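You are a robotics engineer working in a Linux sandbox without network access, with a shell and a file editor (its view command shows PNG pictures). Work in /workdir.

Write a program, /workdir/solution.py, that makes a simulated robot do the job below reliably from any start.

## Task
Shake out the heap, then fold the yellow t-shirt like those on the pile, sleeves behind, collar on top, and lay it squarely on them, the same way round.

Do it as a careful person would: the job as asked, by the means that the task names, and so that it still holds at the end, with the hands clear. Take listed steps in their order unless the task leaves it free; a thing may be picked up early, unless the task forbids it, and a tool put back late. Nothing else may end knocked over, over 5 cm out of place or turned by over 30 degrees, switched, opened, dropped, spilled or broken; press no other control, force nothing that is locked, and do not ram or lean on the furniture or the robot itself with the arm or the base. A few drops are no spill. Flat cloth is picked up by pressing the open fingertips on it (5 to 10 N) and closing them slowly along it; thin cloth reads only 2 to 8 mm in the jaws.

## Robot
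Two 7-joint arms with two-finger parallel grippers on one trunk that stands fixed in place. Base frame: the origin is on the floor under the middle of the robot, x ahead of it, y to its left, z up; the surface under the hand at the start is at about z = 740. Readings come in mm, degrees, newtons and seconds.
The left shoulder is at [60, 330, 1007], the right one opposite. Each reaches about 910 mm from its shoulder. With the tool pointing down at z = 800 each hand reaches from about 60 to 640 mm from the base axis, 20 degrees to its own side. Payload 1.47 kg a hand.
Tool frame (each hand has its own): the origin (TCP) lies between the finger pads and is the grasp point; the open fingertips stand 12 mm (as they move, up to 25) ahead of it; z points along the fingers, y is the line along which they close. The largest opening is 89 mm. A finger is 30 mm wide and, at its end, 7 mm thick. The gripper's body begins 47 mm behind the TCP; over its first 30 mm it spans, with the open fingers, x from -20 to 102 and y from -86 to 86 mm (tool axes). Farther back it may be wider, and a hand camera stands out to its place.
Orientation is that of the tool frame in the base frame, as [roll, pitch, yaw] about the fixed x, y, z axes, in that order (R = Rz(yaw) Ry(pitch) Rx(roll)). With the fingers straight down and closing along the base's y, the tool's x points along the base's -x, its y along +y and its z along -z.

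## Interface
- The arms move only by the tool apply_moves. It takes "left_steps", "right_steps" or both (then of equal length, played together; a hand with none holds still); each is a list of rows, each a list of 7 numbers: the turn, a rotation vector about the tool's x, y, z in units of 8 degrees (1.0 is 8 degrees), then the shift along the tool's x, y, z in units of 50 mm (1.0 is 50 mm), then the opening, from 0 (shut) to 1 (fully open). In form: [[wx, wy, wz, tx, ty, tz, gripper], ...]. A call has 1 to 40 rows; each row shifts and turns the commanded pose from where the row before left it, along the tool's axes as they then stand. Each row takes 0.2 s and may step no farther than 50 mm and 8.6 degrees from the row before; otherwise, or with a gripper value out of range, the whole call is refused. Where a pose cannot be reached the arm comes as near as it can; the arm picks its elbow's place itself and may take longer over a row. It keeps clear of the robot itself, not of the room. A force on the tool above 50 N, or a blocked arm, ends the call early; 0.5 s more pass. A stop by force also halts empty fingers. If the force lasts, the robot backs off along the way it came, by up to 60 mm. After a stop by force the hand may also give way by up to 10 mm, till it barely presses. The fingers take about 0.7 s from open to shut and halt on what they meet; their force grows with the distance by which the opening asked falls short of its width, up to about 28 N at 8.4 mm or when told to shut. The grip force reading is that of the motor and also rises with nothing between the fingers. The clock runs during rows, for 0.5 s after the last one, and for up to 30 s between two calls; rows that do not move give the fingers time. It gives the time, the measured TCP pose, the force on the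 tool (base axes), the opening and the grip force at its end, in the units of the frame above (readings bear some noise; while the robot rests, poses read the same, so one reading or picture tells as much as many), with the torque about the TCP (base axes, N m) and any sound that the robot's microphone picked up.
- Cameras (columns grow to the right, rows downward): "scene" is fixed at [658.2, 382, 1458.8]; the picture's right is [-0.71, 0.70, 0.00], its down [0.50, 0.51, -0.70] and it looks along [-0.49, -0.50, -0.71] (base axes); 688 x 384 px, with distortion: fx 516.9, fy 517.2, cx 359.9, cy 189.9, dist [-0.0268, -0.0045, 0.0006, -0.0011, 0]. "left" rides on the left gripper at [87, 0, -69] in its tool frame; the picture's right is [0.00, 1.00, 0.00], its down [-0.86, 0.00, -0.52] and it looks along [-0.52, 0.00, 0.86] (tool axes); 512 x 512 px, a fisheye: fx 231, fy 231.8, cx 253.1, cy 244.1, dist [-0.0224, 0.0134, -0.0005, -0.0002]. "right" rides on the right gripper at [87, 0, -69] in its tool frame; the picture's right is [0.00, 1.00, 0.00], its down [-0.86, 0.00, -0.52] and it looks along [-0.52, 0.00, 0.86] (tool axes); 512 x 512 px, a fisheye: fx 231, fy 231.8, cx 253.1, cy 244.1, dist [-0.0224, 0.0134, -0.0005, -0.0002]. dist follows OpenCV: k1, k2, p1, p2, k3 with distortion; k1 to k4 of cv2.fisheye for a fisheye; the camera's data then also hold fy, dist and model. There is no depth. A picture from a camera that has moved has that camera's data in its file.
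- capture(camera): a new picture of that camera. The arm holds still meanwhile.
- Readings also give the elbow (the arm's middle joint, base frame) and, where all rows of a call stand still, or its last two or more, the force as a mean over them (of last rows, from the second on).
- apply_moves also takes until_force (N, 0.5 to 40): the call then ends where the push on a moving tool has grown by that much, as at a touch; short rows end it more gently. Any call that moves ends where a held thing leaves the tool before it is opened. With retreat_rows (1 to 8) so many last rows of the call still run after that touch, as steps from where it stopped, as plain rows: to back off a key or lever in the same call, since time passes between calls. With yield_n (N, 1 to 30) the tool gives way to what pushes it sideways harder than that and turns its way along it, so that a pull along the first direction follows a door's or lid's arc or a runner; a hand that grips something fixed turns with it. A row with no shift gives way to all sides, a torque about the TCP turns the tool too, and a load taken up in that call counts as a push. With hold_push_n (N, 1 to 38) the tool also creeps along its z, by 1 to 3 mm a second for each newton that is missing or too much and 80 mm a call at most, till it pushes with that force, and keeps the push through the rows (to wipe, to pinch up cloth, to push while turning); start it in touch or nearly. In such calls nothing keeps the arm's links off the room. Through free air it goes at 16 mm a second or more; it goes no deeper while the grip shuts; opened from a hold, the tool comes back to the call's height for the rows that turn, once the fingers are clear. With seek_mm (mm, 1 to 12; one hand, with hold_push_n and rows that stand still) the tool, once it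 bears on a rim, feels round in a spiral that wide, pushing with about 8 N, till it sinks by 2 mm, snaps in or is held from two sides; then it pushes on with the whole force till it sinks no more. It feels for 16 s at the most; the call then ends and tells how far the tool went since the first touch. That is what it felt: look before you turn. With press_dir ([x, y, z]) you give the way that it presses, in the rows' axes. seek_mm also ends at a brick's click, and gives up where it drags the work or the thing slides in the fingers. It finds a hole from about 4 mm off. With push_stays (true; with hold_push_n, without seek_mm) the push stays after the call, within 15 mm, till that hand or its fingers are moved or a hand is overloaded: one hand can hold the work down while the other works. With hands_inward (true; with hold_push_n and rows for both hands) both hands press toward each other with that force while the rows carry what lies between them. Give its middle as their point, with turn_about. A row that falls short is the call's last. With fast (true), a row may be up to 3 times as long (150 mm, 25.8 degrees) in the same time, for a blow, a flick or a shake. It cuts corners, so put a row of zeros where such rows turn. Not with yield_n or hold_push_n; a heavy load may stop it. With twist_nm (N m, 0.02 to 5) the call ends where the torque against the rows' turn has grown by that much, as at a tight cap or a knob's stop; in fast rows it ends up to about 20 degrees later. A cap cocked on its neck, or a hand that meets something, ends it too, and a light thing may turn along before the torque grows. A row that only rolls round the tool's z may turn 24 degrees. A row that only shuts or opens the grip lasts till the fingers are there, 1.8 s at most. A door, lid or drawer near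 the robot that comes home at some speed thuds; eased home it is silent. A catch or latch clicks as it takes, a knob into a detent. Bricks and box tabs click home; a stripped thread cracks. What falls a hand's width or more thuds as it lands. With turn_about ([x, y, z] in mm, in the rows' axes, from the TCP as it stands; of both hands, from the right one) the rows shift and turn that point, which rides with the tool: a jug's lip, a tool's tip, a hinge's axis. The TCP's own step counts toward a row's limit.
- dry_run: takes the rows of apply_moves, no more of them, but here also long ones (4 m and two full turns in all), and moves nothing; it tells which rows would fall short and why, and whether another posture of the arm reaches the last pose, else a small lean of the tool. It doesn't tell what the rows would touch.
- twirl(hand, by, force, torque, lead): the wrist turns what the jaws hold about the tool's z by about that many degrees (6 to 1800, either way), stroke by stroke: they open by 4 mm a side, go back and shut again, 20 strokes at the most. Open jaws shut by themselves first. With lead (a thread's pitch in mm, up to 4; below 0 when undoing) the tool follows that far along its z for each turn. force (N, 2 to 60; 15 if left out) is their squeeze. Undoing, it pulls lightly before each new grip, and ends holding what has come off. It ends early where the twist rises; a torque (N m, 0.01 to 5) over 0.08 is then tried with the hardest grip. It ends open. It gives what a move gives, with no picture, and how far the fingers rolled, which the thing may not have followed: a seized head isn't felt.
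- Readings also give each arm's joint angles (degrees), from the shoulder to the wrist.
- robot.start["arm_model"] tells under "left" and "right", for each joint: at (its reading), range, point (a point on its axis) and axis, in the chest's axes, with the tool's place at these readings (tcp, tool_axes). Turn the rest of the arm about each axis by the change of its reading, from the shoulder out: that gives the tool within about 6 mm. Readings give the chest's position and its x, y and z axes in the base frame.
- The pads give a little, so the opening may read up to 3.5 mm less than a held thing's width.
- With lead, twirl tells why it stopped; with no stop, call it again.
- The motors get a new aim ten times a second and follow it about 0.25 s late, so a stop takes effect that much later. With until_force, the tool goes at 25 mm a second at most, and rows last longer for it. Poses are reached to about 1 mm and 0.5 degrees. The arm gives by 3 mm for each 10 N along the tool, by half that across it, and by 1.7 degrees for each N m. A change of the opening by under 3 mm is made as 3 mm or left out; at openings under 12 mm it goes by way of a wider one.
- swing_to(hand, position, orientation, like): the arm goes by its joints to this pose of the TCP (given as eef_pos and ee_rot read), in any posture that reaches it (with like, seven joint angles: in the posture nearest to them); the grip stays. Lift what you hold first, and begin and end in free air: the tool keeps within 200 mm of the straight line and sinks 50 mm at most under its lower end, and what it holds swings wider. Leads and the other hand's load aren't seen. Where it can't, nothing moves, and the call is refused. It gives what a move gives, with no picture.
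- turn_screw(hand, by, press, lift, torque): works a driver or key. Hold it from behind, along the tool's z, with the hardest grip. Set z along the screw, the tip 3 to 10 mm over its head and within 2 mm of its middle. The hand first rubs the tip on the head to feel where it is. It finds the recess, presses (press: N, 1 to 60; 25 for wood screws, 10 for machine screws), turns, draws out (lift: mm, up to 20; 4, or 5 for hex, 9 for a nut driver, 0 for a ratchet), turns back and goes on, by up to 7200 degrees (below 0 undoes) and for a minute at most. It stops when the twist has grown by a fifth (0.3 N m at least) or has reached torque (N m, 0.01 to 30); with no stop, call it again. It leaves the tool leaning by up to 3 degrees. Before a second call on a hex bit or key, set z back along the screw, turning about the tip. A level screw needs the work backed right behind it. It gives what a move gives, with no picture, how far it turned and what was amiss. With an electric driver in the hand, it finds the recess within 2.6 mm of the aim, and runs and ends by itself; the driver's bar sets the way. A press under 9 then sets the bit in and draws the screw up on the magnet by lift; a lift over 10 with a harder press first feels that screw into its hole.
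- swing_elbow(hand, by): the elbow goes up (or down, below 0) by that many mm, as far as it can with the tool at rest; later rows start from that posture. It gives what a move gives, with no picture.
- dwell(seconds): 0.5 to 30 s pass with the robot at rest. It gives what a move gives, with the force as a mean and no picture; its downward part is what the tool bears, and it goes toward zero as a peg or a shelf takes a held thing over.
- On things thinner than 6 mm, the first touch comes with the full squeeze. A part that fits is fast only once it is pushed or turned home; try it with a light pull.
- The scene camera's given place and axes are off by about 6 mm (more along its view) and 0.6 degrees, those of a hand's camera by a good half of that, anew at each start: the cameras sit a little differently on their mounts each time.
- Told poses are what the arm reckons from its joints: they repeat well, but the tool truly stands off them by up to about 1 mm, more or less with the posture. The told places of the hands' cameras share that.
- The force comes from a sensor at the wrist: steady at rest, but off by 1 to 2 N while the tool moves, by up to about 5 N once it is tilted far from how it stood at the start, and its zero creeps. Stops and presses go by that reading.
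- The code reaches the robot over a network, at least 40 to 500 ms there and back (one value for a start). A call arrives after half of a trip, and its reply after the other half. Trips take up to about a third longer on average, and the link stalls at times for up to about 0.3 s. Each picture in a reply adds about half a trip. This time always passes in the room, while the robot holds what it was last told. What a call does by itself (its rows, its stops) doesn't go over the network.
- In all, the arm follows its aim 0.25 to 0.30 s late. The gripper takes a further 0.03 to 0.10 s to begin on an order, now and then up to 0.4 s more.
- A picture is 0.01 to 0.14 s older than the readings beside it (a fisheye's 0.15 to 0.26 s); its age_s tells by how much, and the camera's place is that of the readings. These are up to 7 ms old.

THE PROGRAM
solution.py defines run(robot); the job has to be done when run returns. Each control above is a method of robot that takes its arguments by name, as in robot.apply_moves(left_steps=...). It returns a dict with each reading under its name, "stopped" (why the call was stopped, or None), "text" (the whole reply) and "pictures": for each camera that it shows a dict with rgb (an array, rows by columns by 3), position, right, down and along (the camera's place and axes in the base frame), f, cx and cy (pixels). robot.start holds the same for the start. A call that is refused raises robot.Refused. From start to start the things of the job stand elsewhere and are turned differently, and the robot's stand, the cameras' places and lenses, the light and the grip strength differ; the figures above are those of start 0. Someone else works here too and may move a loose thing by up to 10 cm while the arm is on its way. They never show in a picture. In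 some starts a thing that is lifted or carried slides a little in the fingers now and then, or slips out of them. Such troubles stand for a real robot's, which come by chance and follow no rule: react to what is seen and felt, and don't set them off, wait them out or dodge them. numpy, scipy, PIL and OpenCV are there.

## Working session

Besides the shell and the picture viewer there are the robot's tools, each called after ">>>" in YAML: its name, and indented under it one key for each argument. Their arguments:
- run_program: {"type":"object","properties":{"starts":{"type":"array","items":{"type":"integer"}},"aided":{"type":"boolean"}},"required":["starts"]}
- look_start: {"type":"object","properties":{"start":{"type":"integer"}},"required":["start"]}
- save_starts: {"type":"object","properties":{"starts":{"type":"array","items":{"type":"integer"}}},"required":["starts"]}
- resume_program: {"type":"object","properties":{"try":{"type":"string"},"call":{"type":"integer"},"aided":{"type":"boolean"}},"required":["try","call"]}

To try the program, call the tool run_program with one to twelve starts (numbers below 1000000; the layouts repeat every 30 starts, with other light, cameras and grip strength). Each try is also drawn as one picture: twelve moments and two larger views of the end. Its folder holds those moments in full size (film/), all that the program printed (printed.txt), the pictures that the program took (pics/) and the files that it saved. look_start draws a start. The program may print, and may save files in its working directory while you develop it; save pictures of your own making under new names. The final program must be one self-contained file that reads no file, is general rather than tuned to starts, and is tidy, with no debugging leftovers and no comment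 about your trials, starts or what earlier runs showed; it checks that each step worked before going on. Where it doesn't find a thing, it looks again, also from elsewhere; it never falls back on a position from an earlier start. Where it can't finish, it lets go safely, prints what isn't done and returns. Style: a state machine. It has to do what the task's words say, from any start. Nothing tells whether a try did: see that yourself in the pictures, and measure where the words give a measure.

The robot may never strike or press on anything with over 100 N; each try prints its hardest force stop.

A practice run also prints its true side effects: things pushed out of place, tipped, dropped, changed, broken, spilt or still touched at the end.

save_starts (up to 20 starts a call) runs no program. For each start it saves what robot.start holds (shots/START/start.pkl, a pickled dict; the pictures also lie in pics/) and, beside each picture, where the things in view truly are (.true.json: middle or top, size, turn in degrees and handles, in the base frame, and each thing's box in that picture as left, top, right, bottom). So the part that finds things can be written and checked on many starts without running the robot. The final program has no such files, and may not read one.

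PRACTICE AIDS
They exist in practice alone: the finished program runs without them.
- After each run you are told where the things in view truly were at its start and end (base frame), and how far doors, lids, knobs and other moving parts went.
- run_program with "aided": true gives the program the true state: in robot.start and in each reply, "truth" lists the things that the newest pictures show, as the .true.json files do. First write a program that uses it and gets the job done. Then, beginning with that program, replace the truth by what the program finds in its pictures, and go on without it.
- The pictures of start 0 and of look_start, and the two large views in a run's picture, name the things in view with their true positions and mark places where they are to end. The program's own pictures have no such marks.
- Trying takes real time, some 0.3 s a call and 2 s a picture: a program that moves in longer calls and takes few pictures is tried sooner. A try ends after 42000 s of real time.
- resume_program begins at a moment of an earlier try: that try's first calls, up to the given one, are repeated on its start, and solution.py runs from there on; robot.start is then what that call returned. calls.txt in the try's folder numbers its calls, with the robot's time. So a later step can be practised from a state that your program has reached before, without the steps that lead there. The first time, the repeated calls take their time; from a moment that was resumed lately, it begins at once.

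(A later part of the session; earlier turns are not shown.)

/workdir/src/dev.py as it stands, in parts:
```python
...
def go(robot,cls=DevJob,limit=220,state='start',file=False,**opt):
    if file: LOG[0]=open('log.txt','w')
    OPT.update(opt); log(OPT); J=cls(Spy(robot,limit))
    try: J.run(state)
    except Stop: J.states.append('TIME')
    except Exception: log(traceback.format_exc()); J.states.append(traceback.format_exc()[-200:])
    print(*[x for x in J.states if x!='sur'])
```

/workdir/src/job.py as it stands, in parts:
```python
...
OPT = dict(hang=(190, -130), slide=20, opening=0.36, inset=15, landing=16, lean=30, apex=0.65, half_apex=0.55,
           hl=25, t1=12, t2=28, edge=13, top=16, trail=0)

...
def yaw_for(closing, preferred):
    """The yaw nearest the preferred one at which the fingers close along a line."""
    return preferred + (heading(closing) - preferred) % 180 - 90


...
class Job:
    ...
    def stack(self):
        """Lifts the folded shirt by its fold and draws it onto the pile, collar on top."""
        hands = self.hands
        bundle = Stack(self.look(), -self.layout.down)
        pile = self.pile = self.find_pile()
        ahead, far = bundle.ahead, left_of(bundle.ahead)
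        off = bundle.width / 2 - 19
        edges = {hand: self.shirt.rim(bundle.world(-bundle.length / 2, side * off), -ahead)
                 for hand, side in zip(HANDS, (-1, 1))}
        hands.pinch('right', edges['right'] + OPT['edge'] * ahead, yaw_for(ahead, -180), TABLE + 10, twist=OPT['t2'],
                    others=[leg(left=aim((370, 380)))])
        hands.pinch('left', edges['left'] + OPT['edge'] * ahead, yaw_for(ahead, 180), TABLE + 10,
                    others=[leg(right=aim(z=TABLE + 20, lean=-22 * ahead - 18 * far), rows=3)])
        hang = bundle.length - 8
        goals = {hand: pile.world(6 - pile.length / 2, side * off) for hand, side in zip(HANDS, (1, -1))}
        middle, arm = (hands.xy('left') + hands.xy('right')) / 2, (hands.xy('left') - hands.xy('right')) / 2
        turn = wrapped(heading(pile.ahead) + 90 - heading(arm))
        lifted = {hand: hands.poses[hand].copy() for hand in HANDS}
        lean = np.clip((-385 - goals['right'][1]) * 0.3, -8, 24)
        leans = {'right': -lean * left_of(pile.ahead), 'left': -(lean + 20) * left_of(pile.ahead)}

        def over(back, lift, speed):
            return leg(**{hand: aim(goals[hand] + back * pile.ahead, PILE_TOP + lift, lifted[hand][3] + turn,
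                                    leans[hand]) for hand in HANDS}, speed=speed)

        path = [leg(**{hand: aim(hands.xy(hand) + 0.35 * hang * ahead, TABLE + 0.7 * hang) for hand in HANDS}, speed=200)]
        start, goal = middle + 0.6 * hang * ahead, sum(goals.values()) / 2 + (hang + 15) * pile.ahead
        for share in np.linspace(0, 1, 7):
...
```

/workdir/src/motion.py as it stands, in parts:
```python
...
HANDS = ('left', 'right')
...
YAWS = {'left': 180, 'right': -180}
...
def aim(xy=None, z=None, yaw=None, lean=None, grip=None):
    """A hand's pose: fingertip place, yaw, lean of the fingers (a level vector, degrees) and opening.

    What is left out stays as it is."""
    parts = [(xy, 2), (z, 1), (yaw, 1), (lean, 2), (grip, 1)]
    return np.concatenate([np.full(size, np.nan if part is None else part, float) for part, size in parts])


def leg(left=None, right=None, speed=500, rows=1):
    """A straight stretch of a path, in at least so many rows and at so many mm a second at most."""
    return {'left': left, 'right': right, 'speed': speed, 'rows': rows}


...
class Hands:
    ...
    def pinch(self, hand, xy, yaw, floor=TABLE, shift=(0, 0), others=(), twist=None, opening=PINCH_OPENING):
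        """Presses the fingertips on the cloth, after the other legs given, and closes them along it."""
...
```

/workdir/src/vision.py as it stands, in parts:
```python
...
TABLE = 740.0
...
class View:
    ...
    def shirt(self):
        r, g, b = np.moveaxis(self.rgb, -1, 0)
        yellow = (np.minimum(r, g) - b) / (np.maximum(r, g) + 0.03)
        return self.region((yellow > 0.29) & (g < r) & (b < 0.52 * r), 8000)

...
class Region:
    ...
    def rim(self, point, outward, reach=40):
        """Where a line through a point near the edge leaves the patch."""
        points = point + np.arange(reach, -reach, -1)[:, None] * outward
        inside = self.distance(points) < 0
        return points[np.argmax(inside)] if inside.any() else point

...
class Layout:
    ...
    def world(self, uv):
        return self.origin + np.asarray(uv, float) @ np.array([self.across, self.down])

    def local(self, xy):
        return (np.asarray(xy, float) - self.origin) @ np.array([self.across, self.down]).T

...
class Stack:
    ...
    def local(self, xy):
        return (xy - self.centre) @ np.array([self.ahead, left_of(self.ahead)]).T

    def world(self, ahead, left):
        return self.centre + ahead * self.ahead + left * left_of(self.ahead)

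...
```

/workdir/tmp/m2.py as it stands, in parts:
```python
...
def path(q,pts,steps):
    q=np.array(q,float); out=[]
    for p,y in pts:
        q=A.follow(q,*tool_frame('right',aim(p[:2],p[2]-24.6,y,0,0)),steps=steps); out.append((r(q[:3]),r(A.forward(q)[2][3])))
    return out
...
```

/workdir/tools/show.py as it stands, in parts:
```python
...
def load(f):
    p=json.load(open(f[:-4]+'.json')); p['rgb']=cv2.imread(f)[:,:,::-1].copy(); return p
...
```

```bash
cd /workdir && cat src/vision.py
```

```text
import cv2
import numpy as np
from scipy import ndimage

TABLE = 740.0
PILE_TOP = TABLE + 42

# Outline of the flat shirt: u runs across it, v from the collar down to the hem.
NECK, SHOULDER, SLEEVE, CUFF, ARMPIT, HEM = np.array(
    [(51, 0), (133, 45), (255, 112), (204, 193), (168, 183), (168, 420)], float)
HALF_OUTLINE = np.array([(0, 20), (28, 15), NECK, SHOULDER, SLEEVE, CUFF, ARMPIT, HEM])
OUTLINE = np.vstack([HALF_OUTLINE, HALF_OUTLINE[:0:-1] * (-1, 1)])
NECKLINE = np.array([61.0, 75.0])


def unit(v):
    v = np.asarray(v, float)
    return v / max(np.linalg.norm(v), 1e-9)


def heading(v):
    return np.degrees(np.arctan2(v[1], v[0]))


def toward(degrees):
    return np.array([np.cos(np.radians(degrees)), np.sin(np.radians(degrees))])


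def left_of(v):
    return np.array([-v[1], v[0]])


def along(polygon, spacing):
    """Evenly spaced points round a closed polygon."""
    ring = np.vstack([polygon, polygon[:1]])
    run = np.r_[0, np.cumsum(np.linalg.norm(np.diff(ring, axis=0), axis=1))]
    at = np.arange(0, run[-1], spacing)
    return np.stack([np.interp(at, run, ring[:, k]) for k in (0, 1)], 1)


def sample(grid, index):
    values = ndimage.map_coordinates(grid, index.reshape(-1, 2).T, order=1, mode='nearest')
    return values.reshape(index.shape[:-1])


class Field:
    """Signed distance in mm to the edge of a region, negative inside it."""

    def __init__(self, mask, origin, cell):
        inside = ndimage.distance_transform_edt(mask)
        outside = ndimage.distance_transform_edt(~mask)
        self.values = np.where(mask, 0.5 - inside, outside - 0.5) * cell
        self.origin, self.cell = np.asarray(origin, float), cell

    def __call__(self, points):
        return sample(self.values, (np.asarray(points, float) - self.origin) / self.cell)


def outline_field():
    origin = np.array([-420, -200])
    mask = np.zeros((840, 840), np.uint8)
    cv2.fillPoly(mask, [np.round(OUTLINE - origin)[:, ::-1].astype(np.int32)], 1)
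    return Field(mask > 0, origin, 1.0)


class View:
    """A hand camera's picture, redrawn as a map of a level plane and balanced on the table's colour."""
    ORIGIN = np.array([110.0, -560.0])
    CELL = 2.0
    SHAPE = (350, 530)

    def __init__(self, picture, height=TABLE + 2):
        self.xy = np.moveaxis(np.indices(self.SHAPE), 0, -1) * self.CELL + self.ORIGIN
        rays = np.dstack([self.xy, np.full(self.SHAPE, height)]) - picture['position']
        x, y, z = (rays @ np.asarray(picture[k]) for k in ('right', 'down', 'along'))
        radius = np.hypot(x, y) + 1e-9
        angle = np.arctan2(radius, z)
        bent = angle * np.polyval(np.r_[picture['dist'][3::-1], 1], angle ** 2)
        column = (picture['cx'] + picture['f'] * bent * x / radius).astype(np.float32)
        row = (picture['cy'] + picture['fy'] * bent * y / radius).astype(np.float32)
        rgb = cv2.GaussianBlur(np.asarray(picture['rgb'], np.float32), (0, 0), 0.6)
        rgb = cv2.remap(rgb, column, row, cv2.INTER_LINEAR)
        self.seen = (angle < 1.05) & (self.xy[..., 0] > 130)
        table = rgb[self.seen & (self.xy[..., 0] > 200) & (self.xy[..., 1] > -490) & (self.xy[..., 1] < 350)]
        low, high = np.percentile(table[:, 2], [65, 92])
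        self.rgb = rgb / np.median(table[(table[:, 2] >= low) & (table[:, 2] <= high)], axis=0)

    def region(self, mask, least):
        """The largest patch of the mask, if it covers so many square mm."""
        mask = ndimage.binary_opening(mask & self.seen, iterations=2)
        mask = ndimage.binary_closing(mask, iterations=2)
        labels, count = ndimage.label(mask)
        if not count:
            return None
        mask = ndimage.binary_fill_holes(labels == 1 + np.argmax(np.bincount(labels.ravel())[1:]))
        return Region(self, mask) if mask.sum() * self.CELL ** 2 >= least else None

    def shirt(self):
        r, g, b = np.moveaxis(self.rgb, -1, 0)
        yellow = (np.minimum(r, g) - b) / (np.maximum(r, g) + 0.03)
        return self.region((yellow > 0.29) & (g < r) & (b < 0.52 * r), 8000)

    def green(self):
        r, g, b = np.moveaxis(self.rgb, -1, 0)
        return self.region((g > 1.2 * r) & (g > 1.15 * b) & (g > 0.12), 20000)


class Region:
    """A patch of a view."""

    def __init__(self, view, mask):
        self.view, self.mask = view, mask
        self.points = view.xy[mask]
        self.area = len(self.points) * view.CELL ** 2
        self.centre = self.points.mean(0)
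        self.distance = Field(mask, view.ORIGIN, view.CELL)
        ring = max(cv2.findContours(mask.astype(np.uint8), cv2.RETR_EXTERNAL, cv2.CHAIN_APPROX_NONE)[0], key=len)
        self.edge = along(ring[:, 0, ::-1] * view.CELL + view.ORIGIN, 4)

    def near(self, point, radius):
        return self.points[np.linalg.norm(self.points - point, axis=1) < radius]

    def sharpest_corner(self, allowed):
        """The allowed point of the edge that has the least cloth round it."""
        points = [point for point in self.edge if allowed(point)]
        cloth = [sum(len(self.near(point, radius)) / radius ** 2 for radius in (16, 32)) for point in points]
        return points[int(np.argmin(cloth))] if points else None

    def inward(self, tip):
        return unit(self.near(tip, 40).mean(0) - tip)

    def rim(self, point, outward, reach=40):
        """Where a line through a point near the edge leaves the patch."""
        points = point + np.arange(reach, -reach, -1)[:, None] * outward
        inside = self.distance(points) < 0
        return points[np.argmax(inside)] if inside.any() else point

    def corner(self, point, outward, radius=35):
        """The tip near a point that stands out farthest."""
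        near = self.near(point, radius)
        if len(near) < 10:
            return None
        lead = near @ outward
        return near[lead > lead.max() - 2].mean(0)


class Layout:
    """The flat shirt's outline, fitted to a patch of which a part may be folded away."""
    FIELD = outline_field()
    SAMPLES = along(OUTLINE, 5)

    def __init__(self, region, origin, angle):
        self.region = region
        self.place(np.r_[origin, angle])
        for scale in (14, 9, 6, 4):
            for _ in range(4):
                self.refine(scale)
        gaps = self.FIELD(self.local(region.edge))
        self.score = self.merit(gaps, 5).sum() * 4
        self.gaps = region.distance(self.world(self.SAMPLES))

    @staticmethod
    def merit(gaps, scale):
        return np.exp(-0.5 * (gaps / scale) ** 2) - np.clip((gaps - 2 * scale) / 15, 0, 2)

    @classmethod
    def fit(cls, region):
        cell, found = 6.0, []
        edge = np.zeros((130, 130), np.float32)
        corner = region.centre - 65 * cell
        np.add.at(edge, tuple(np.clip(np.round((region.edge - corner) / cell).astype(int), 0, 129).T), 1)
        grid = (np.moveaxis(np.indices((131, 131)), 0, -1) - 65) * cell
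        middle = np.array([0, HEM[1] / 2])
        for angle in range(0, 360, 5):
            axes = np.array([toward(angle), left_of(toward(angle))])
            kernel = cls.merit(cls.FIELD(grid @ axes.T + middle), 8).astype(np.float32)
            score = cv2.filter2D(edge, -1, kernel, borderType=cv2.BORDER_CONSTANT)[35:95, 35:95]
            best = np.array(np.unravel_index(score.argmax(), score.shape)) + 35
            found.append((score.max(), corner + best * cell - middle @ axes, angle))
        found.sort(key=lambda f: -f[0])
        return max((cls(region, origin, angle) for _, origin, angle in found[:8]), key=lambda f: f.score)

    def place(self, pose):
        self.pose, self.origin = pose, pose[:2]
        self.across = toward(pose[2])
        self.down = left_of(self.across)

    def world(self, uv):
        return self.origin + np.asarray(uv, float) @ np.array([self.across, self.down])

    def local(self, xy):
        return (np.asarray(xy, float) - self.origin) @ np.array([self.across, self.down]).T

    def refine(self, scale):
        uv = self.local(self.region.edge)
        gap = self.FIELD(uv)
        slope = np.stack([self.FIELD(uv + d) - self.FIELD(uv - d) for d in 2 * np.eye(2)], 1) / 4
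        normal = slope @ np.array([self.across, self.down])
        arm = self.region.edge - self.origin
        rate = np.c_[normal, np.radians(arm[:, 0] * normal[:, 1] - arm[:, 1] * normal[:, 0])]
        weighted = rate.T / (1 + (gap / scale) ** 2) ** 2
        self.place(self.pose + np.linalg.solve(weighted @ rate + 0.5 * np.eye(3), weighted @ gap))

    def match(self, side, start, end, tolerance=9):
        """The share of the outline between two of its corners, on one side, that the patch follows."""
        points = (start + np.linspace(0.04, 0.96, 24)[:, None] * (end - start)) * (side, 1)
        return np.mean(np.abs(self.region.distance(self.world(points))) < tolerance)

    def shows_front(self):
        """Whether the star or the front's deep neckline is in sight."""
        view = self.region.view
        rgb = view.rgb[self.region.mask & (self.region.distance.values < -12)]
        star = np.sum(rgb[:, 2] > 0.9 * rgb[:, 0]) * view.CELL ** 2 > 200
        return star or max(self.neckline(side) for side in (1, -1)) > 0.008

    def neckline(self, side):
        """How much darker the cloth is along one half of the front's neckline than beside it."""
        view = self.region.view
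        light = np.log(view.rgb[..., :2].sum(-1) + 0.02)
        angles = np.radians(np.linspace(-5, 65, 24))
        normals = np.c_[side * np.sin(angles), np.cos(angles)]
        arcs = normals * NECKLINE + np.moveaxis(np.mgrid[-10:11:2, -8:15:2], 0, -1).reshape(-1, 1, 2)
        inner, seam, outer = (sample(light, (self.world(arcs + off * normals) - view.ORIGIN) / view.CELL)
                              for off in (-5, 0, 5))
        return np.percentile(np.minimum(inner, outer) - seam, 30, axis=1).max()

    def side_fold(self, side):
        """How far from the shirt's middle the patch ends on one side, at the shoulder and at the hem."""
        uv = self.local(self.region.edge) * (side, 1)
        uv = uv[(uv[:, 0] > 0) & (uv[:, 1] > 70) & (uv[:, 1] < HEM[1] - 40)]
        if len(uv) < 20:
            return None
        line = np.polyfit(uv[:, 1], uv[:, 0], 1)
        return np.polyval(line, [SHOULDER[1], HEM[1]]), np.abs(np.polyval(line, uv[:, 1]) - uv[:, 0]).max()

    def tips(self, side):
        """The tips of one side's sleeve and hem corner, as the patch shows them."""
        outward = side * self.across
        return (self.region.corner(self.world(SLEEVE * (side, 1)), outward - 0.25 * self.down),
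                self.region.corner(self.world(HEM * (side, 1)), outward + self.down))


class Stack:
    """The rectangle round a folded garment; 'ahead' points to its collar."""

    def __init__(self, region, ahead=None):
        centre, size, angle = cv2.minAreaRect(region.points.astype(np.float32))
        axis = toward(angle if size[0] > size[1] else angle + 90)
        if ahead is not None:
            axis = max((toward(angle + 90 * k) for k in range(4)), key=lambda a: a @ ahead)
        self.region, self.centre, self.ahead = region, np.array(centre), axis
        self.square_up()
        if ahead is None and self.notch(-1) > self.notch(1):
            self.ahead = -self.ahead

    def local(self, xy):
        return (xy - self.centre) @ np.array([self.ahead, left_of(self.ahead)]).T

    def world(self, ahead, left):
        return self.centre + ahead * self.ahead + left * left_of(self.ahead)

    def square_up(self):
        """Takes the turn from the two long sides and the size from the patch's extent."""
        edge = self.local(self.region.edge)
        sides = [edge[(np.abs(edge[:, 0]) < 70) & (edge[:, 1] * s > 0)] for s in (1, -1)]
        if min(map(len, sides)) > 10:
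            slope = np.mean([np.polyfit(side[:, 0], side[:, 1], 1)[0] for side in sides])
            self.ahead = unit(self.ahead + slope * left_of(self.ahead))
        low, high = np.percentile(self.local(self.region.edge), [3, 97], axis=0)
        self.centre = self.world(*(low + high) / 2)
        self.length, self.width = high - low + View.CELL

    def notch(self, end):
        """How much deeper the middle of one end lies than its flanks."""
        depth = [self.region.distance(self.world(end * (self.length / 2 + 5), left)) for left in (-55, 0, 55)]
        return depth[1] - (depth[0] + depth[2]) / 2
```

```bash
cd /workdir && cat src/dev.py && cat tools/mock.py && cat tmp/m3.py && cat tools/pics.py && cat solution.py
```

```text
import os, sys, time, traceback, functools
sys.path.insert(0,'/workdir/src')
import numpy as np
import job, motion, vision
from job import *
LOG=[None]
def log(*a):
    if LOG[0] is None: print(*a)
    else: print(*a,file=LOG[0],flush=True)
def r(a,n=0): return np.round(np.asarray(a,float),n).astype(int if n==0 else float).tolist()
class Stop(Exception): pass
class Spy:
    def __init__(s,robot,limit): s.r=robot; s.start=robot.start; s.Refused=robot.Refused; s.n=0; s.limit=limit; s.note=''
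    def __getattr__(s,name):
        def f(**kw):
            l=getattr(s.r,name)(**kw); s.n+=1; s.last=l
            if name=='capture':
                log(s.n,'cap',kw['camera'])
                for t in l.get('truth') or []:
                    if isinstance(t,dict) and t.get('name','').startswith('yellow') and 'own_corners' in t:
                        log('     T',r(t['own_corners']+[t['neck']]),t['lies_open'],t['top_z'])
            else:
                n=len(kw.get('left_steps') or kw.get('right_steps') or [])
                log(s.n,name[:2]+str(n),'t=%.1f'%l['clock'],'|'.join('%s%s F%s g%.1f'%(h[0],r(l[h+'_eef_pos']),r(l[h+'_wrist_force']),l[h+'_finger_gap']) for h in HANDS).replace(', ',','),s.note,(l['stopped'] or '')[:50],'REACH' if 'out of reach' in l['text'] else ''); s.note=''
            if l.get('clock',0)>s.limit: raise Stop()
            return l
        return f
class DevJob(Job):
    def __init__(s,robot):
        super().__init__(robot); s.spy=robot; s.states=[]
        m=s.hands.margin
        def margin(path):
            v=m(path); robot.note='m'+str(r(v)).replace(', ',',')
            if (v-(12,12,5)).min()<0:
                H=s.hands; q={h:H.joints(h) for h in HANDS}; best=(1e9,); jb=(1e9,); wb=(1e9,)
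                for i in range(1,len(next(iter(path.values())))):
                    for h in path:
                        q[h]=H.arms[h].follow(q[h],*path[h][i][1:]); jb=min(jb,(np.min((q[h]-H.arms[h].limits.T)*[[1],[-1]]),i,h,r(q[h])))
                    L,R=(H.arms[h].balls(q[h]) for h in HANDS); d=np.linalg.norm(L[:,None,:3]-R[:,:3],axis=2)-L[:,None,3]-R[:,3]
                    a,b=np.unravel_index(d.argmin(),d.shape); best=min(best,(d.min(),i,int(a),int(b),r(L[a]),r(R[b])))
                    wb=min(wb,(min(np.min(R[:,1]-R[:,3]),R[-1,1]-100),i,int(np.argmin(R[:,1]-R[:,3])),r(R[-1,:3]),r(q['right'])))
                log('   MARGIN',r(v),best[1:] if v[0]<12 else '',wb[1:] if v[1]<12 else '',jb[1:] if v[2]<5 else '')
            return v+OPT.get('lax',(15,0,0))
        s.hands.margin=margin
    def snapshot(s):
        if OPT.get('snap',1): s.spy.capture(camera='scene')
    def run(s,state='start'):
        state=getattr(s,state); fails=0
        while state:
            log('==',state.__name__); s.states.append(''.join(w[0] for w in state.__name__.split('_')) if '_' in state.__name__ else state.__name__[:3])
            try: state=state()
            except Mishap as e:
                log('MISHAP',e); state=s.recover; fails+=1
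                if fails>4: return
    def survey(s):
        nxt=super().survey(); L=s.layout
        log('   fit',round(L.score),'area',round(s.shirt.area/100),r(L.pose),'front',L.shows_front(),[[r(10*L.match(sd,a,b,11)) for a,b in((NECK,SLEEVE),(SLEEVE,CUFF),(ARMPIT,HEM),(HEM,HEM*(0,1)))] for sd in(1,-1)],'folds',[(r(f[0]),r(f[1])) if f else None for f in (L.side_fold(1),L.side_fold(-1))],'side',s.side,'creased',s.creased)
        return nxt
    def inspect(s):
        s.withdraw()
        y=View(s.hands.picture('right'),PILE_TOP+10).shirt(); B=Stack(y,s.pile.ahead)
        t=('RESULT off',r(s.pile.local(B.centre)),'turn',r(heading(B.ahead)-heading(s.pile.ahead)),'size',r([B.length,B.width]),'pile',r([s.pile.length,s.pile.width]))
        log('  ',*t); s.states.append(' '.join(map(str,t)))
        s.spy.capture(camera='scene')
def go(robot,cls=DevJob,limit=220,state='start',file=False,**opt):
    if file: LOG[0]=open('log.txt','w')
    OPT.update(opt); log(OPT); J=cls(Spy(robot,limit))
    try: J.run(state)
    except Stop: J.states.append('TIME')
    except Exception: log(traceback.format_exc()); J.states.append(traceback.format_exc()[-200:])
    print(*[x for x in J.states if x!='sur'])
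import sys,pickle,json; sys.path.insert(0,'/workdir/src'); sys.path.insert(0,'/workdir/tools')
from dev import *; from show import load
piles={p[0]:p[1:] for p in json.load(open('/workdir/tmp/piles.json'))}
real=View.__init__
def init(s,p,height=TABLE+2):
    s.front=p.get('front')
    if 'polys' not in p: return real(s,p,height)
    s.xy=np.moveaxis(np.indices(s.SHAPE),0,-1)*s.CELL+s.ORIGIN; s.seen=np.ones(s.SHAPE,bool); s.rgb=np.ones(s.SHAPE+(3,),'f4')
    for P,c in p['polys']: cv2.fillPoly(s.rgb,[np.round((np.array(P)-s.ORIGIN)/s.CELL)[:,::-1].astype('i4')],c)
View.__init__=init
Layout.shows_front=lambda s: bool(s.region.view.front)
Y=(.7,.55,.2); G=(.3,.46,.32)
def folded(c,a):
    a=np.array(a); return c+np.array([(111,51),(92,0),(111,-51),(90,-92),(-111,-92),(-111,92),(90,92)])@np.array([a,left_of(a)])
def clipped(c,lo,hi):
    P=along(OUTLINE,2); P=P[(P[:,0]>lo)&(P[:,0]<hi)]; return c+P
def dstate(L,Rr,S=False):
    a,b=SLEEVE*(-1,1),(SLEEVE if S else HEM); P=along(OUTLINE,2); e=unit(b-a); n=left_of(e)*(1 if S else -1)
    P=P[(P-a)@n>-1]; E=unit(L-Rr); N=-left_of(E)
    return Rr-15*E+((P-a)@e)[:,None]*E+((P-a)@n)[:,None]*N
class Mock:
    class Refused(Exception): pass
    def __init__(s,n,S=False):
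        s.start=pickle.load(open(f'/workdir/shots/{n}/start.pkl','rb')); s.n=n; s.t=0; s.S=S
        s.A={h:Arm(s.start['arm_model'][h],np.array([0,0,1007])) for h in HANDS}
        s.q={h:np.array(s.start[h+'_joint angles']) for h in HANDS}; s.c={h:s.A[h].forward(s.q[h])[:2] for h in HANDS}; s.g={h:1 for h in HANDS}
        s.phase=0; s.job=None; s.low=1e9; s.released={}
    def reply(s):
        d=dict(clock=s.t,stopped=None,text='')
        for h in HANDS:
            p,R,P,_=s.A[h].forward(s.q[h])
            d.update({h+'_eef_pos':p,h+'_ee_rot':Rotation.from_matrix(R).as_euler('xyz',True),h+'_wrist_force':[0],h+'_finger_gap':max(3.5,89*s.g[h]),h+'_joint angles':s.q[h]})
        return d
    def swing_to(s,hand,position,orientation,like):
        s.q[hand]=np.array(like); s.c[hand]=s.A[hand].forward(s.q[hand])[:2]; s.t+=1.8; return s.reply()
    def apply_moves(s,fast=False,hold_push_n=None,until_force=None,**k):
        for h in HANDS:
            rows=k.get(h+'_steps'); 
            if not rows: continue
            if until_force and len(rows)<9: rows=rows[:2]
            assert len(rows)<=40; n=len(rows); p,R=s.c[h]; m=3 if fast else 1
            if hold_push_n: p=p-(0,0,4)
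            for w in np.array(rows):
                assert np.linalg.norm(w[:3])*8<=8.6*m and np.linalg.norm(w[3:6])<=m and 0<=w[6]<=1,w
                if s.g[h]==0 and w[6]>0: s.released[h]=p[:2]
                p=p+R@w[3:6]*50; R=R@Rotation.from_rotvec(w[:3]*8,degrees=True).as_matrix(); s.q[h]=s.A[h].follow(s.q[h],p,R); s.g[h]=w[6]
                e=np.linalg.norm(s.A[h].forward(s.q[h])[0]-p)
                if e>1: log('   IK',h,e)
            s.c[h]=(p,R)
        s.t+=n*.2+.8; return s.reply()
    def capture(s,camera):
        R='/workdir/runs/'; x,y,hd=piles[s.n]; pile=(folded(np.array([x,y]),toward(hd)),G)
        edge=max((np.array([x,y])+e*115*toward(hd)+110*toward(hd+90))[1] for e in(1,-1)); c=np.array([FOLDING_X,np.clip(edge+15,-110,-80)])
        names=[f.name for f in traceback.extract_stack()]
        import glob; heap=sorted(glob.glob(R+'009_start%d/pics/*_left.png'%(s.n%2)))[2]
        if camera=='scene': p=None
        elif 'find_pile' in names: p=dict(polys=[pile])
        elif 'shake_out' in names: p=load(heap) if s.g['right']>0 else dict(polys=[([(400,-130),(520,170),(470,250),(380,150)],Y)])
        elif 'survey' in names:
            s.phase+=1
            p=load(heap) if s.phase==1 else dict(polys=[(dstate(s.released['left'],s.released['right'],s.S),Y)]) if s.phase==2 else dict(polys=[(clipped(c,-93,300),Y)],front=s.phase==3)
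        elif 'fold_in_half' in names: p=dict(polys=[(clipped(c,-93,93),Y)])
        elif 'stack' in names: p=dict(polys=[(folded(c+(0,111),(0,-1)),Y)])
        else: p=dict(polys=[(pile[0],Y)])
        return dict(s.reply(),pictures={camera:p})
if __name__=='__main__':
    o=eval('dict(%s)'%(sys.argv[2] if len(sys.argv)>2 else ''))
    go(Mock(int(sys.argv[1]),o.get('S')),**o)
import sys,io,contextlib,re; sys.path.insert(0,'tools')
from mock import *
class J(DevJob):
    def __init__(s,robot):
        Job.__init__(s,robot); s.spy=robot; s.states=[]; m=s.hands.margin
        def margin(path):
            v=m(path); names=[f.name for f in traceback.extract_stack()]
            if 'move' not in names: return v
            st=[x for x in names if x in('survey','shake_out','turn_over','fold_side','fold_in_half','stack','inspect')][0]
            if 'withdraw' in names: st='w_'+st[:6]
            LG[st]=np.minimum(LG.get(st,1e9),v); return v+1000
        s.hands.margin=margin
    def late(s):
        s.start(); s.layout=type('L',(),dict(down=np.array([0,1.])))(); return s.fold_in_half
for o in eval(sys.argv[1]):
    LG={}; ik=0
    for n in eval(sys.argv[2]):
        with contextlib.redirect_stdout(io.StringIO()) as f: go(Mock(n,o.get('S')),J,limit=400,state=sys.argv[3],snap=0,**o)
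        if 'Traceback' in f.getvalue(): print(f.getvalue()[-500:])
        ik=max([ik]+[float(x) for x in re.findall(r'IK \w+ ([\d.]+)',f.getvalue())])
    print(o,str({k:r(v) for k,v in LG.items()}).replace("'",'').replace(', ',','),'ik',round(ik,1),flush=True)
"""pictures by call number of a dev run"""
import sys,glob,json,re; sys.path.insert(0,'/workdir/tools')
from show import *
from vision import *
def caps(run):
    """list of (state, camera, file) for each capture"""
    import os
    f=run+'/log.txt' if os.path.exists(run+'/log.txt') else run+'/printed.txt'
    files=[x for x in sorted(glob.glob(run+'/pics/*.png')) if '/000_' not in x]; out=[]; st=''
    for l in open(f):
        if l.startswith('== '): st=l[3:].strip()
        m=re.match(r'(\d+) cap (\w+)',l)
        if m and len(out)<len(files): out.append((st,m[2],files[len(out)],int(m[1])))
    return out
def tile(c,size=400,box=(130,770,-200,440),crop=None):
    st,cam,f,n=c; p=load(f); label='%s:%d %s'%(f.split('/')[-3].split('start')[-1],n,st)
    if cam=='scene' or crop:
        im=p['rgb'][:,:,::-1]
        im=im[:,152:536] if crop is None else im[crop[1]:crop[3],crop[0]:crop[2]]
        im=cv2.resize(im,(int(size*(box[3]-box[2])/(box[1]-box[0])),size),interpolation=cv2.INTER_CUBIC); cv2.putText(im,label,(30,size-6),0,.45,(255,0,255),1,cv2.LINE_AA); return im
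    return np.ascontiguousarray(draw(View(p),text=label,box=box,size=size))
import sys; sys.path.insert(0,'/workdir/src')
from dev import *
V={0:('V2side',0,90,35),1:('V2side',8,60,35),2:('V2side',14,130,35),3:('V2side',8,90,10),
   4:('V3',0,90,35),5:('V2end',8,90,60),6:('V2end',14,130,35),7:('V2end',0,60,10),8:('V2end',8,90,35),
   9:('V3',8,130,35),10:('V3',14,60,10),11:('V3',8,90,35)}
def run(robot):
    n=int(os.getcwd().split('start')[-1]); f,g,h,sl=V[n]
    go(robot,V3 if f=='V3' else DevJob,limit=215,final=f,gamma=g,half_height=h,slide=sl,lax=(18,5,15))
```

```bash
cd /workdir; time python tmp/m3.py "[dict(hl=10)]" "(2,10,13,18,21,25,27)" late
```

```text
{'hl': 10} {w_fold_i: [215,98,72],fold_in_half: [36,94,16],w_stack: [13,97,16],stack: [10,-44,8],w_inspec: [-2,-58,17]} ik 0
real	0m5.598s
user	0m5.468s
sys	0m0.160s
```

```bash
cd /workdir && python tools/mock.py 2 "lax=999,snap=0,limit=400,hl=10" | sed -n '/== fold_in_half/,$p'; cat tmp/piles.json | python -c "
import json,sys
for p in json.load(sys.stdin): print(p[0],[round(x) for x in p[1:]],end='; ')"
```

```text
== fold_in_half
50 ap6 t=103.4 l[370,130,1150] F[0] g32.0|r[420,-200,1125] F[0] g32.0 m[100,46,13]  
51 sw0 t=105.2 l[370,130,1150] F[0] g32.0|r[420,-200,1124] F[0] g32.0   
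52 cap left
53 ap8 t=107.6 l[480,400,1175] F[0] g32.0|r[301,295,840] F[0] g32.0 m[156,94,62]  
54 sw0 t=109.4 l[480,400,1175] F[0] g32.0|r[301,295,840] F[0] g32.0   
55 ap2 t=110.6 l[480,400,1175] F[0] g32.0|r[301,295,771] F[0] g32.0 m[171,317,64]  
56 ap8 t=113.0 l[480,400,1175] F[0] g32.0|r[301,281,767] F[0] g3.5 m[189,315,64]  
57 ap9 t=115.6 l[443,295,771] F[0] g32.0|r[301,268,771] F[0] g3.5 m[69,256,34]  
58 ap8 t=118.0 l[443,281,767] F[0] g3.5|r[301,268,771] F[0] g3.5 m[60,255,34]  
59 ap15 t=121.8 l[450,-41,792] F[0] g3.5|r[301,-37,794] F[0] g3.5 m[45,125,27]  
60 ap4 t=123.4 l[450,-76,804] F[0] g19.6|r[301,-72,806] F[0] g19.6 m[47,117,16]  
== stack
61 ap10 t=126.2 l[370,130,1150] F[0] g32.0|r[420,-200,1125] F[0] g32.0 m[13,98,16]  
62 sw0 t=128.0 l[370,130,1150] F[0] g32.0|r[420,-200,1124] F[0] g32.0   
63 cap left
64 cap right
65 ap8 t=130.4 l[371,380,1150] F[0] g32.0|r[446,99,850] F[0] g32.0 m[209,98,65]  
66 ap2 t=131.6 l[371,380,1150] F[0] g32.0|r[446,99,781] F[0] g32.0 m[221,190,80]  
67 ap8 t=134.0 l[371,380,1150] F[0] g32.0|r[446,99,777] F[0] g3.5 m[238,197,80]  
68 ap10 t=136.8 l[298,99,781] F[0] g32.0|r[453,90,782] F[0] g3.5 m[34,126,24]  
69 ap8 t=139.2 l[298,99,777] F[0] g3.5|r[453,90,782] F[0] g3.5 m[34,126,24]  
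   MARGIN [20, -5, 27]  (20, 9, [68, -284, 1301], [-50, -14, 42, 118, -15, 67, 81]) 
70 ap20 t=144.0 l[483,-290,1044] F[0] g3.5|r[499,-444,1048] F[0] g3.5 m[20,-5,27]  
   MARGIN [20, -44, 10]  (15, 9, [4, -238, 1285], [-45, -30, 28, 171, -8, 37, 70]) 
71 ap15 t=147.8 l[255,-314,816] F[0] g3.5|r[275,-471,821] F[0] g3.5 m[20,-44,10]  
   MARGIN [45, -44, 10]  (2, 9, [4, -238, 1285], [-45, -30, 28, 171, -8, 37, 70]) 
72 ap2 t=149.0 l[255,-314,816] F[0] g26.7|r[275,-471,821] F[0] g26.7 m[45,-44,10]  
== inspect
   MARGIN [60, -58, 19]  (2, 9, [5, -245, 1287], [-45, -29, 24, 155, -6, 64, 62]) 
   MARGIN [60, -58, 19]  (2, 9, [5, -245, 1287], [-45, -29, 24, 155, -6, 64, 62]) 
73 ap7 t=151.2 l[370,130,1150] F[0] g32.0|r[420,-200,1125] F[0] g32.0 m[60,-58,19]  
74 sw0 t=153.0 l[370,130,1149] F[0] g32.0|r[420,-200,1125] F[0] g32.0   
75 sw0 t=154.8 l[370,130,1149] F[0] g32.0|r[420,-200,1124] F[0] g32.0   
76 cap right
   RESULT off [0, 0] turn 0 size [222, 188] pile [222, 188]
77 cap scene
sta so to to fs fih sta ins RESULT off [0, 0] turn 0 size [222, 188] pile [222, 188]
0 [388, -350, 12]; 1 [393, -307, -6]; 2 [371, -393, 6]; 3 [401, -233, -9]; 4 [388, -230, 19]; 5 [364, -243, -16]; 6 [401, -277, -12]; 7 [339, -279, 8]; 8 [352, -363, -9]; 9 [385, -245, 13]; 10 [361, -394, -3]; 11 [392, -305, 5]; 12 [370, -237, -14]; 13 [397, -242, -30]; 14 [379, -296, -12]; 15 [398, -346, 9]; 16 [395, -367, 9]; 17 [371, -333, 21]; 18 [359, -386, 1]; 19 [371, -354, -17]; 20 [351, -287, -8]; 21 [393, -358, 22]; 22 [385, -344, 23]; 23 [384, -230, 4]; 24 [398, -311, -18]; 25 [393, -301, 32]; 26 [364, -285, -22]; 27 [343, -223, -11]; 28 [409, -247, 5]; 29 [404, -318, 17]; 
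```

```bash
cd /workdir && python - <<'E'
import re
s=open('src/job.py').read()
s=s.replace("hl=25, t1=12, t2=28, edge=13, top=16, trail=0)","hl=10, t1=12, t2=28, edge=13, top=16, trail=0, skew=(0, 0), spread=20, lmin=-8, lmax=24, l0=-385, pl=(22, 18))")
old=s[s.index("        off = bundle.width / 2 - 19\n"):s.index("        middle, arm = ")]
new='''        spots, yaws = {}, {}
        for hand, side, skew in zip(HANDS, (-1, 1), OPT['skew']):
            inset = OPT['edge'] + 4 * np.sin(np.radians(skew)) ** 2
            off = bundle.width / 2 - (19 - 6 * np.sin(np.radians(skew)) ** 2)
            spots[hand] = self.shirt.rim(bundle.world(-bundle.length / 2, side * off), -ahead) + inset * ahead
            yaws[hand] = yaw_for(ahead, YAWS[hand]) + skew
        hands.pinch('right', spots['right'], yaws['right'], TABLE + 10, twist=OPT['t2'],
                    others=[leg(left=aim((370, 380)))])
        hands.pinch('left', spots['left'], yaws['left'], TABLE + 10,
                    others=[leg(right=aim(z=TABLE + 20, lean=-OPT['pl'][0] * ahead - OPT['pl'][1] * far), rows=3)])
        hang = bundle.length - 8
        goals = {hand: pile.world(6 - pile.length / 2 + 10 * np.sin(np.radians(skew)) ** 2, -bundle.local(spots[hand])[1])
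                 for hand, skew in zip(HANDS, OPT['skew'])}
'''
s=s.replace(old,new)
s=s.replace("lean = np.clip((-385 - goals['right'][1]) * 0.3, -8, 24)","lean = np.clip((OPT['l0'] - goals['right'][1]) * 0.3, OPT['lmin'], OPT['lmax'])")
s=s.replace("-(lean + 20) * left_of","-(lean + OPT['spread']) * left_of")
open('src/job.py','w').write(s)
E
python tmp/m3.py "[dict(),dict(skew=(90,90)),dict(skew=(90,90),spread=10,pl=(0,15)),dict(skew=(45,90),pl=(0,15)),dict(skew=(45,45)),dict(skew=(45,60)),dict(lmax=35,l0=-360)]" "(2,10,13,18,21,25,27)" late
```

```text
{} {w_fold_i: [215,98,72],fold_in_half: [36,94,16],w_stack: [13,97,16],stack: [10,-44,8],w_inspec: [-2,-58,17]} ik 0
{'skew': (90, 90)} {w_fold_i: [215,98,72],fold_in_half: [36,94,16],w_stack: [13,97,16],stack: [58,4,8],w_inspec: [49,-5,16]} ik 0
{'skew': (90, 90), 'spread': 10, 'pl': (0, 15)} {w_fold_i: [215,98,72],fold_in_half: [36,94,16],w_stack: [13,97,16],stack: [39,4,10],w_inspec: [30,-5,17]} ik 0
{'skew': (45, 90), 'pl': (0, 15)} {w_fold_i: [215,98,72],fold_in_half: [36,94,16],w_stack: [13,97,16],stack: [13,4,10],w_inspec: [1,-5,17]} ik 0
{'skew': (45, 45)} {w_fold_i: [215,98,72],fold_in_half: [36,94,16],w_stack: [13,97,16],stack: [12,-15,10],w_inspec: [-1,-29,17]} ik 0
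{'skew': (45, 60)} {w_fold_i: [215,98,72],fold_in_half: [36,94,16],w_stack: [13,97,16],stack: [12,2,9],w_inspec: [-1,-10,18]} ik 0
{'lmax': 35, 'l0': -360} {w_fold_i: [215,98,72],fold_in_half: [36,94,16],w_stack: [13,97,16],stack: [12,17,9],w_inspec: [-1,2,16]} ik 0
```

```bash
cd /workdir && cat > solution.py <<'E'
import sys; sys.path.insert(0,'/workdir/src')
from dev import *
H=[(190,-130),(220,-60)]
S=[(.36,15,16,30),(.25,10,16,30),(.36,15,40,30),(.25,10,40,0)]
K=[dict(skew=(0,0)),dict(skew=(90,90),spread=10,pl=(0,15)),dict(skew=(45,60))]
V={12:(0,0,.55,0,20),13:(1,1,.75,0,20),14:(0,2,.75,0,40),15:(1,3,.55,1,40),16:(1,0,.75,1,5),17:(0,1,.55,2,5),
   18:(1,2,.55,1,20),19:(0,3,.75,1,20),20:(0,0,.55,0,40),21:(1,1,.55,2,40),22:(0,2,.75,2,20),23:(1,3,.75,0,5)}
def run(robot):
    n=int(os.getcwd().split('start')[-1]); h,s,a,k,sl=V[n]; o,i,l,le=S[s]
    go(robot,limit=235,hang=H[h],opening=o,inset=i,landing=l,lean=le,half_apex=a,slide=sl,lax=(18,8,15),file=True,**K[k])
E
for n in 13 16 21; do python tools/mock.py $n "lax=999,snap=0,limit=400,skew=(90,90),spread=10,pl=(0,15),opening=.25,inset=10,landing=40,lean=0,half_apex=.75" | grep -E "MARGIN|IK|Trace|RESULT" | cut -c1-170; done; cp -r src old/src_b010
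```

```text
   RESULT off [0, 0] turn 0 size [223, 187] pile [223, 187]
sta so to to fs fih sta ins RESULT off [0, 0] turn 0 size [223, 187] pile [223, 187]
   RESULT off [0, 0] turn 0 size [222, 188] pile [222, 188]
sta so to to fs fih sta ins RESULT off [0, 0] turn 0 size [222, 188] pile [222, 188]
   RESULT off [0, 0] turn 0 size [222, 187] pile [222, 187]
sta so to to fs fih sta ins RESULT off [0, 0] turn 0 size [222, 187] pile [222, 187]
```

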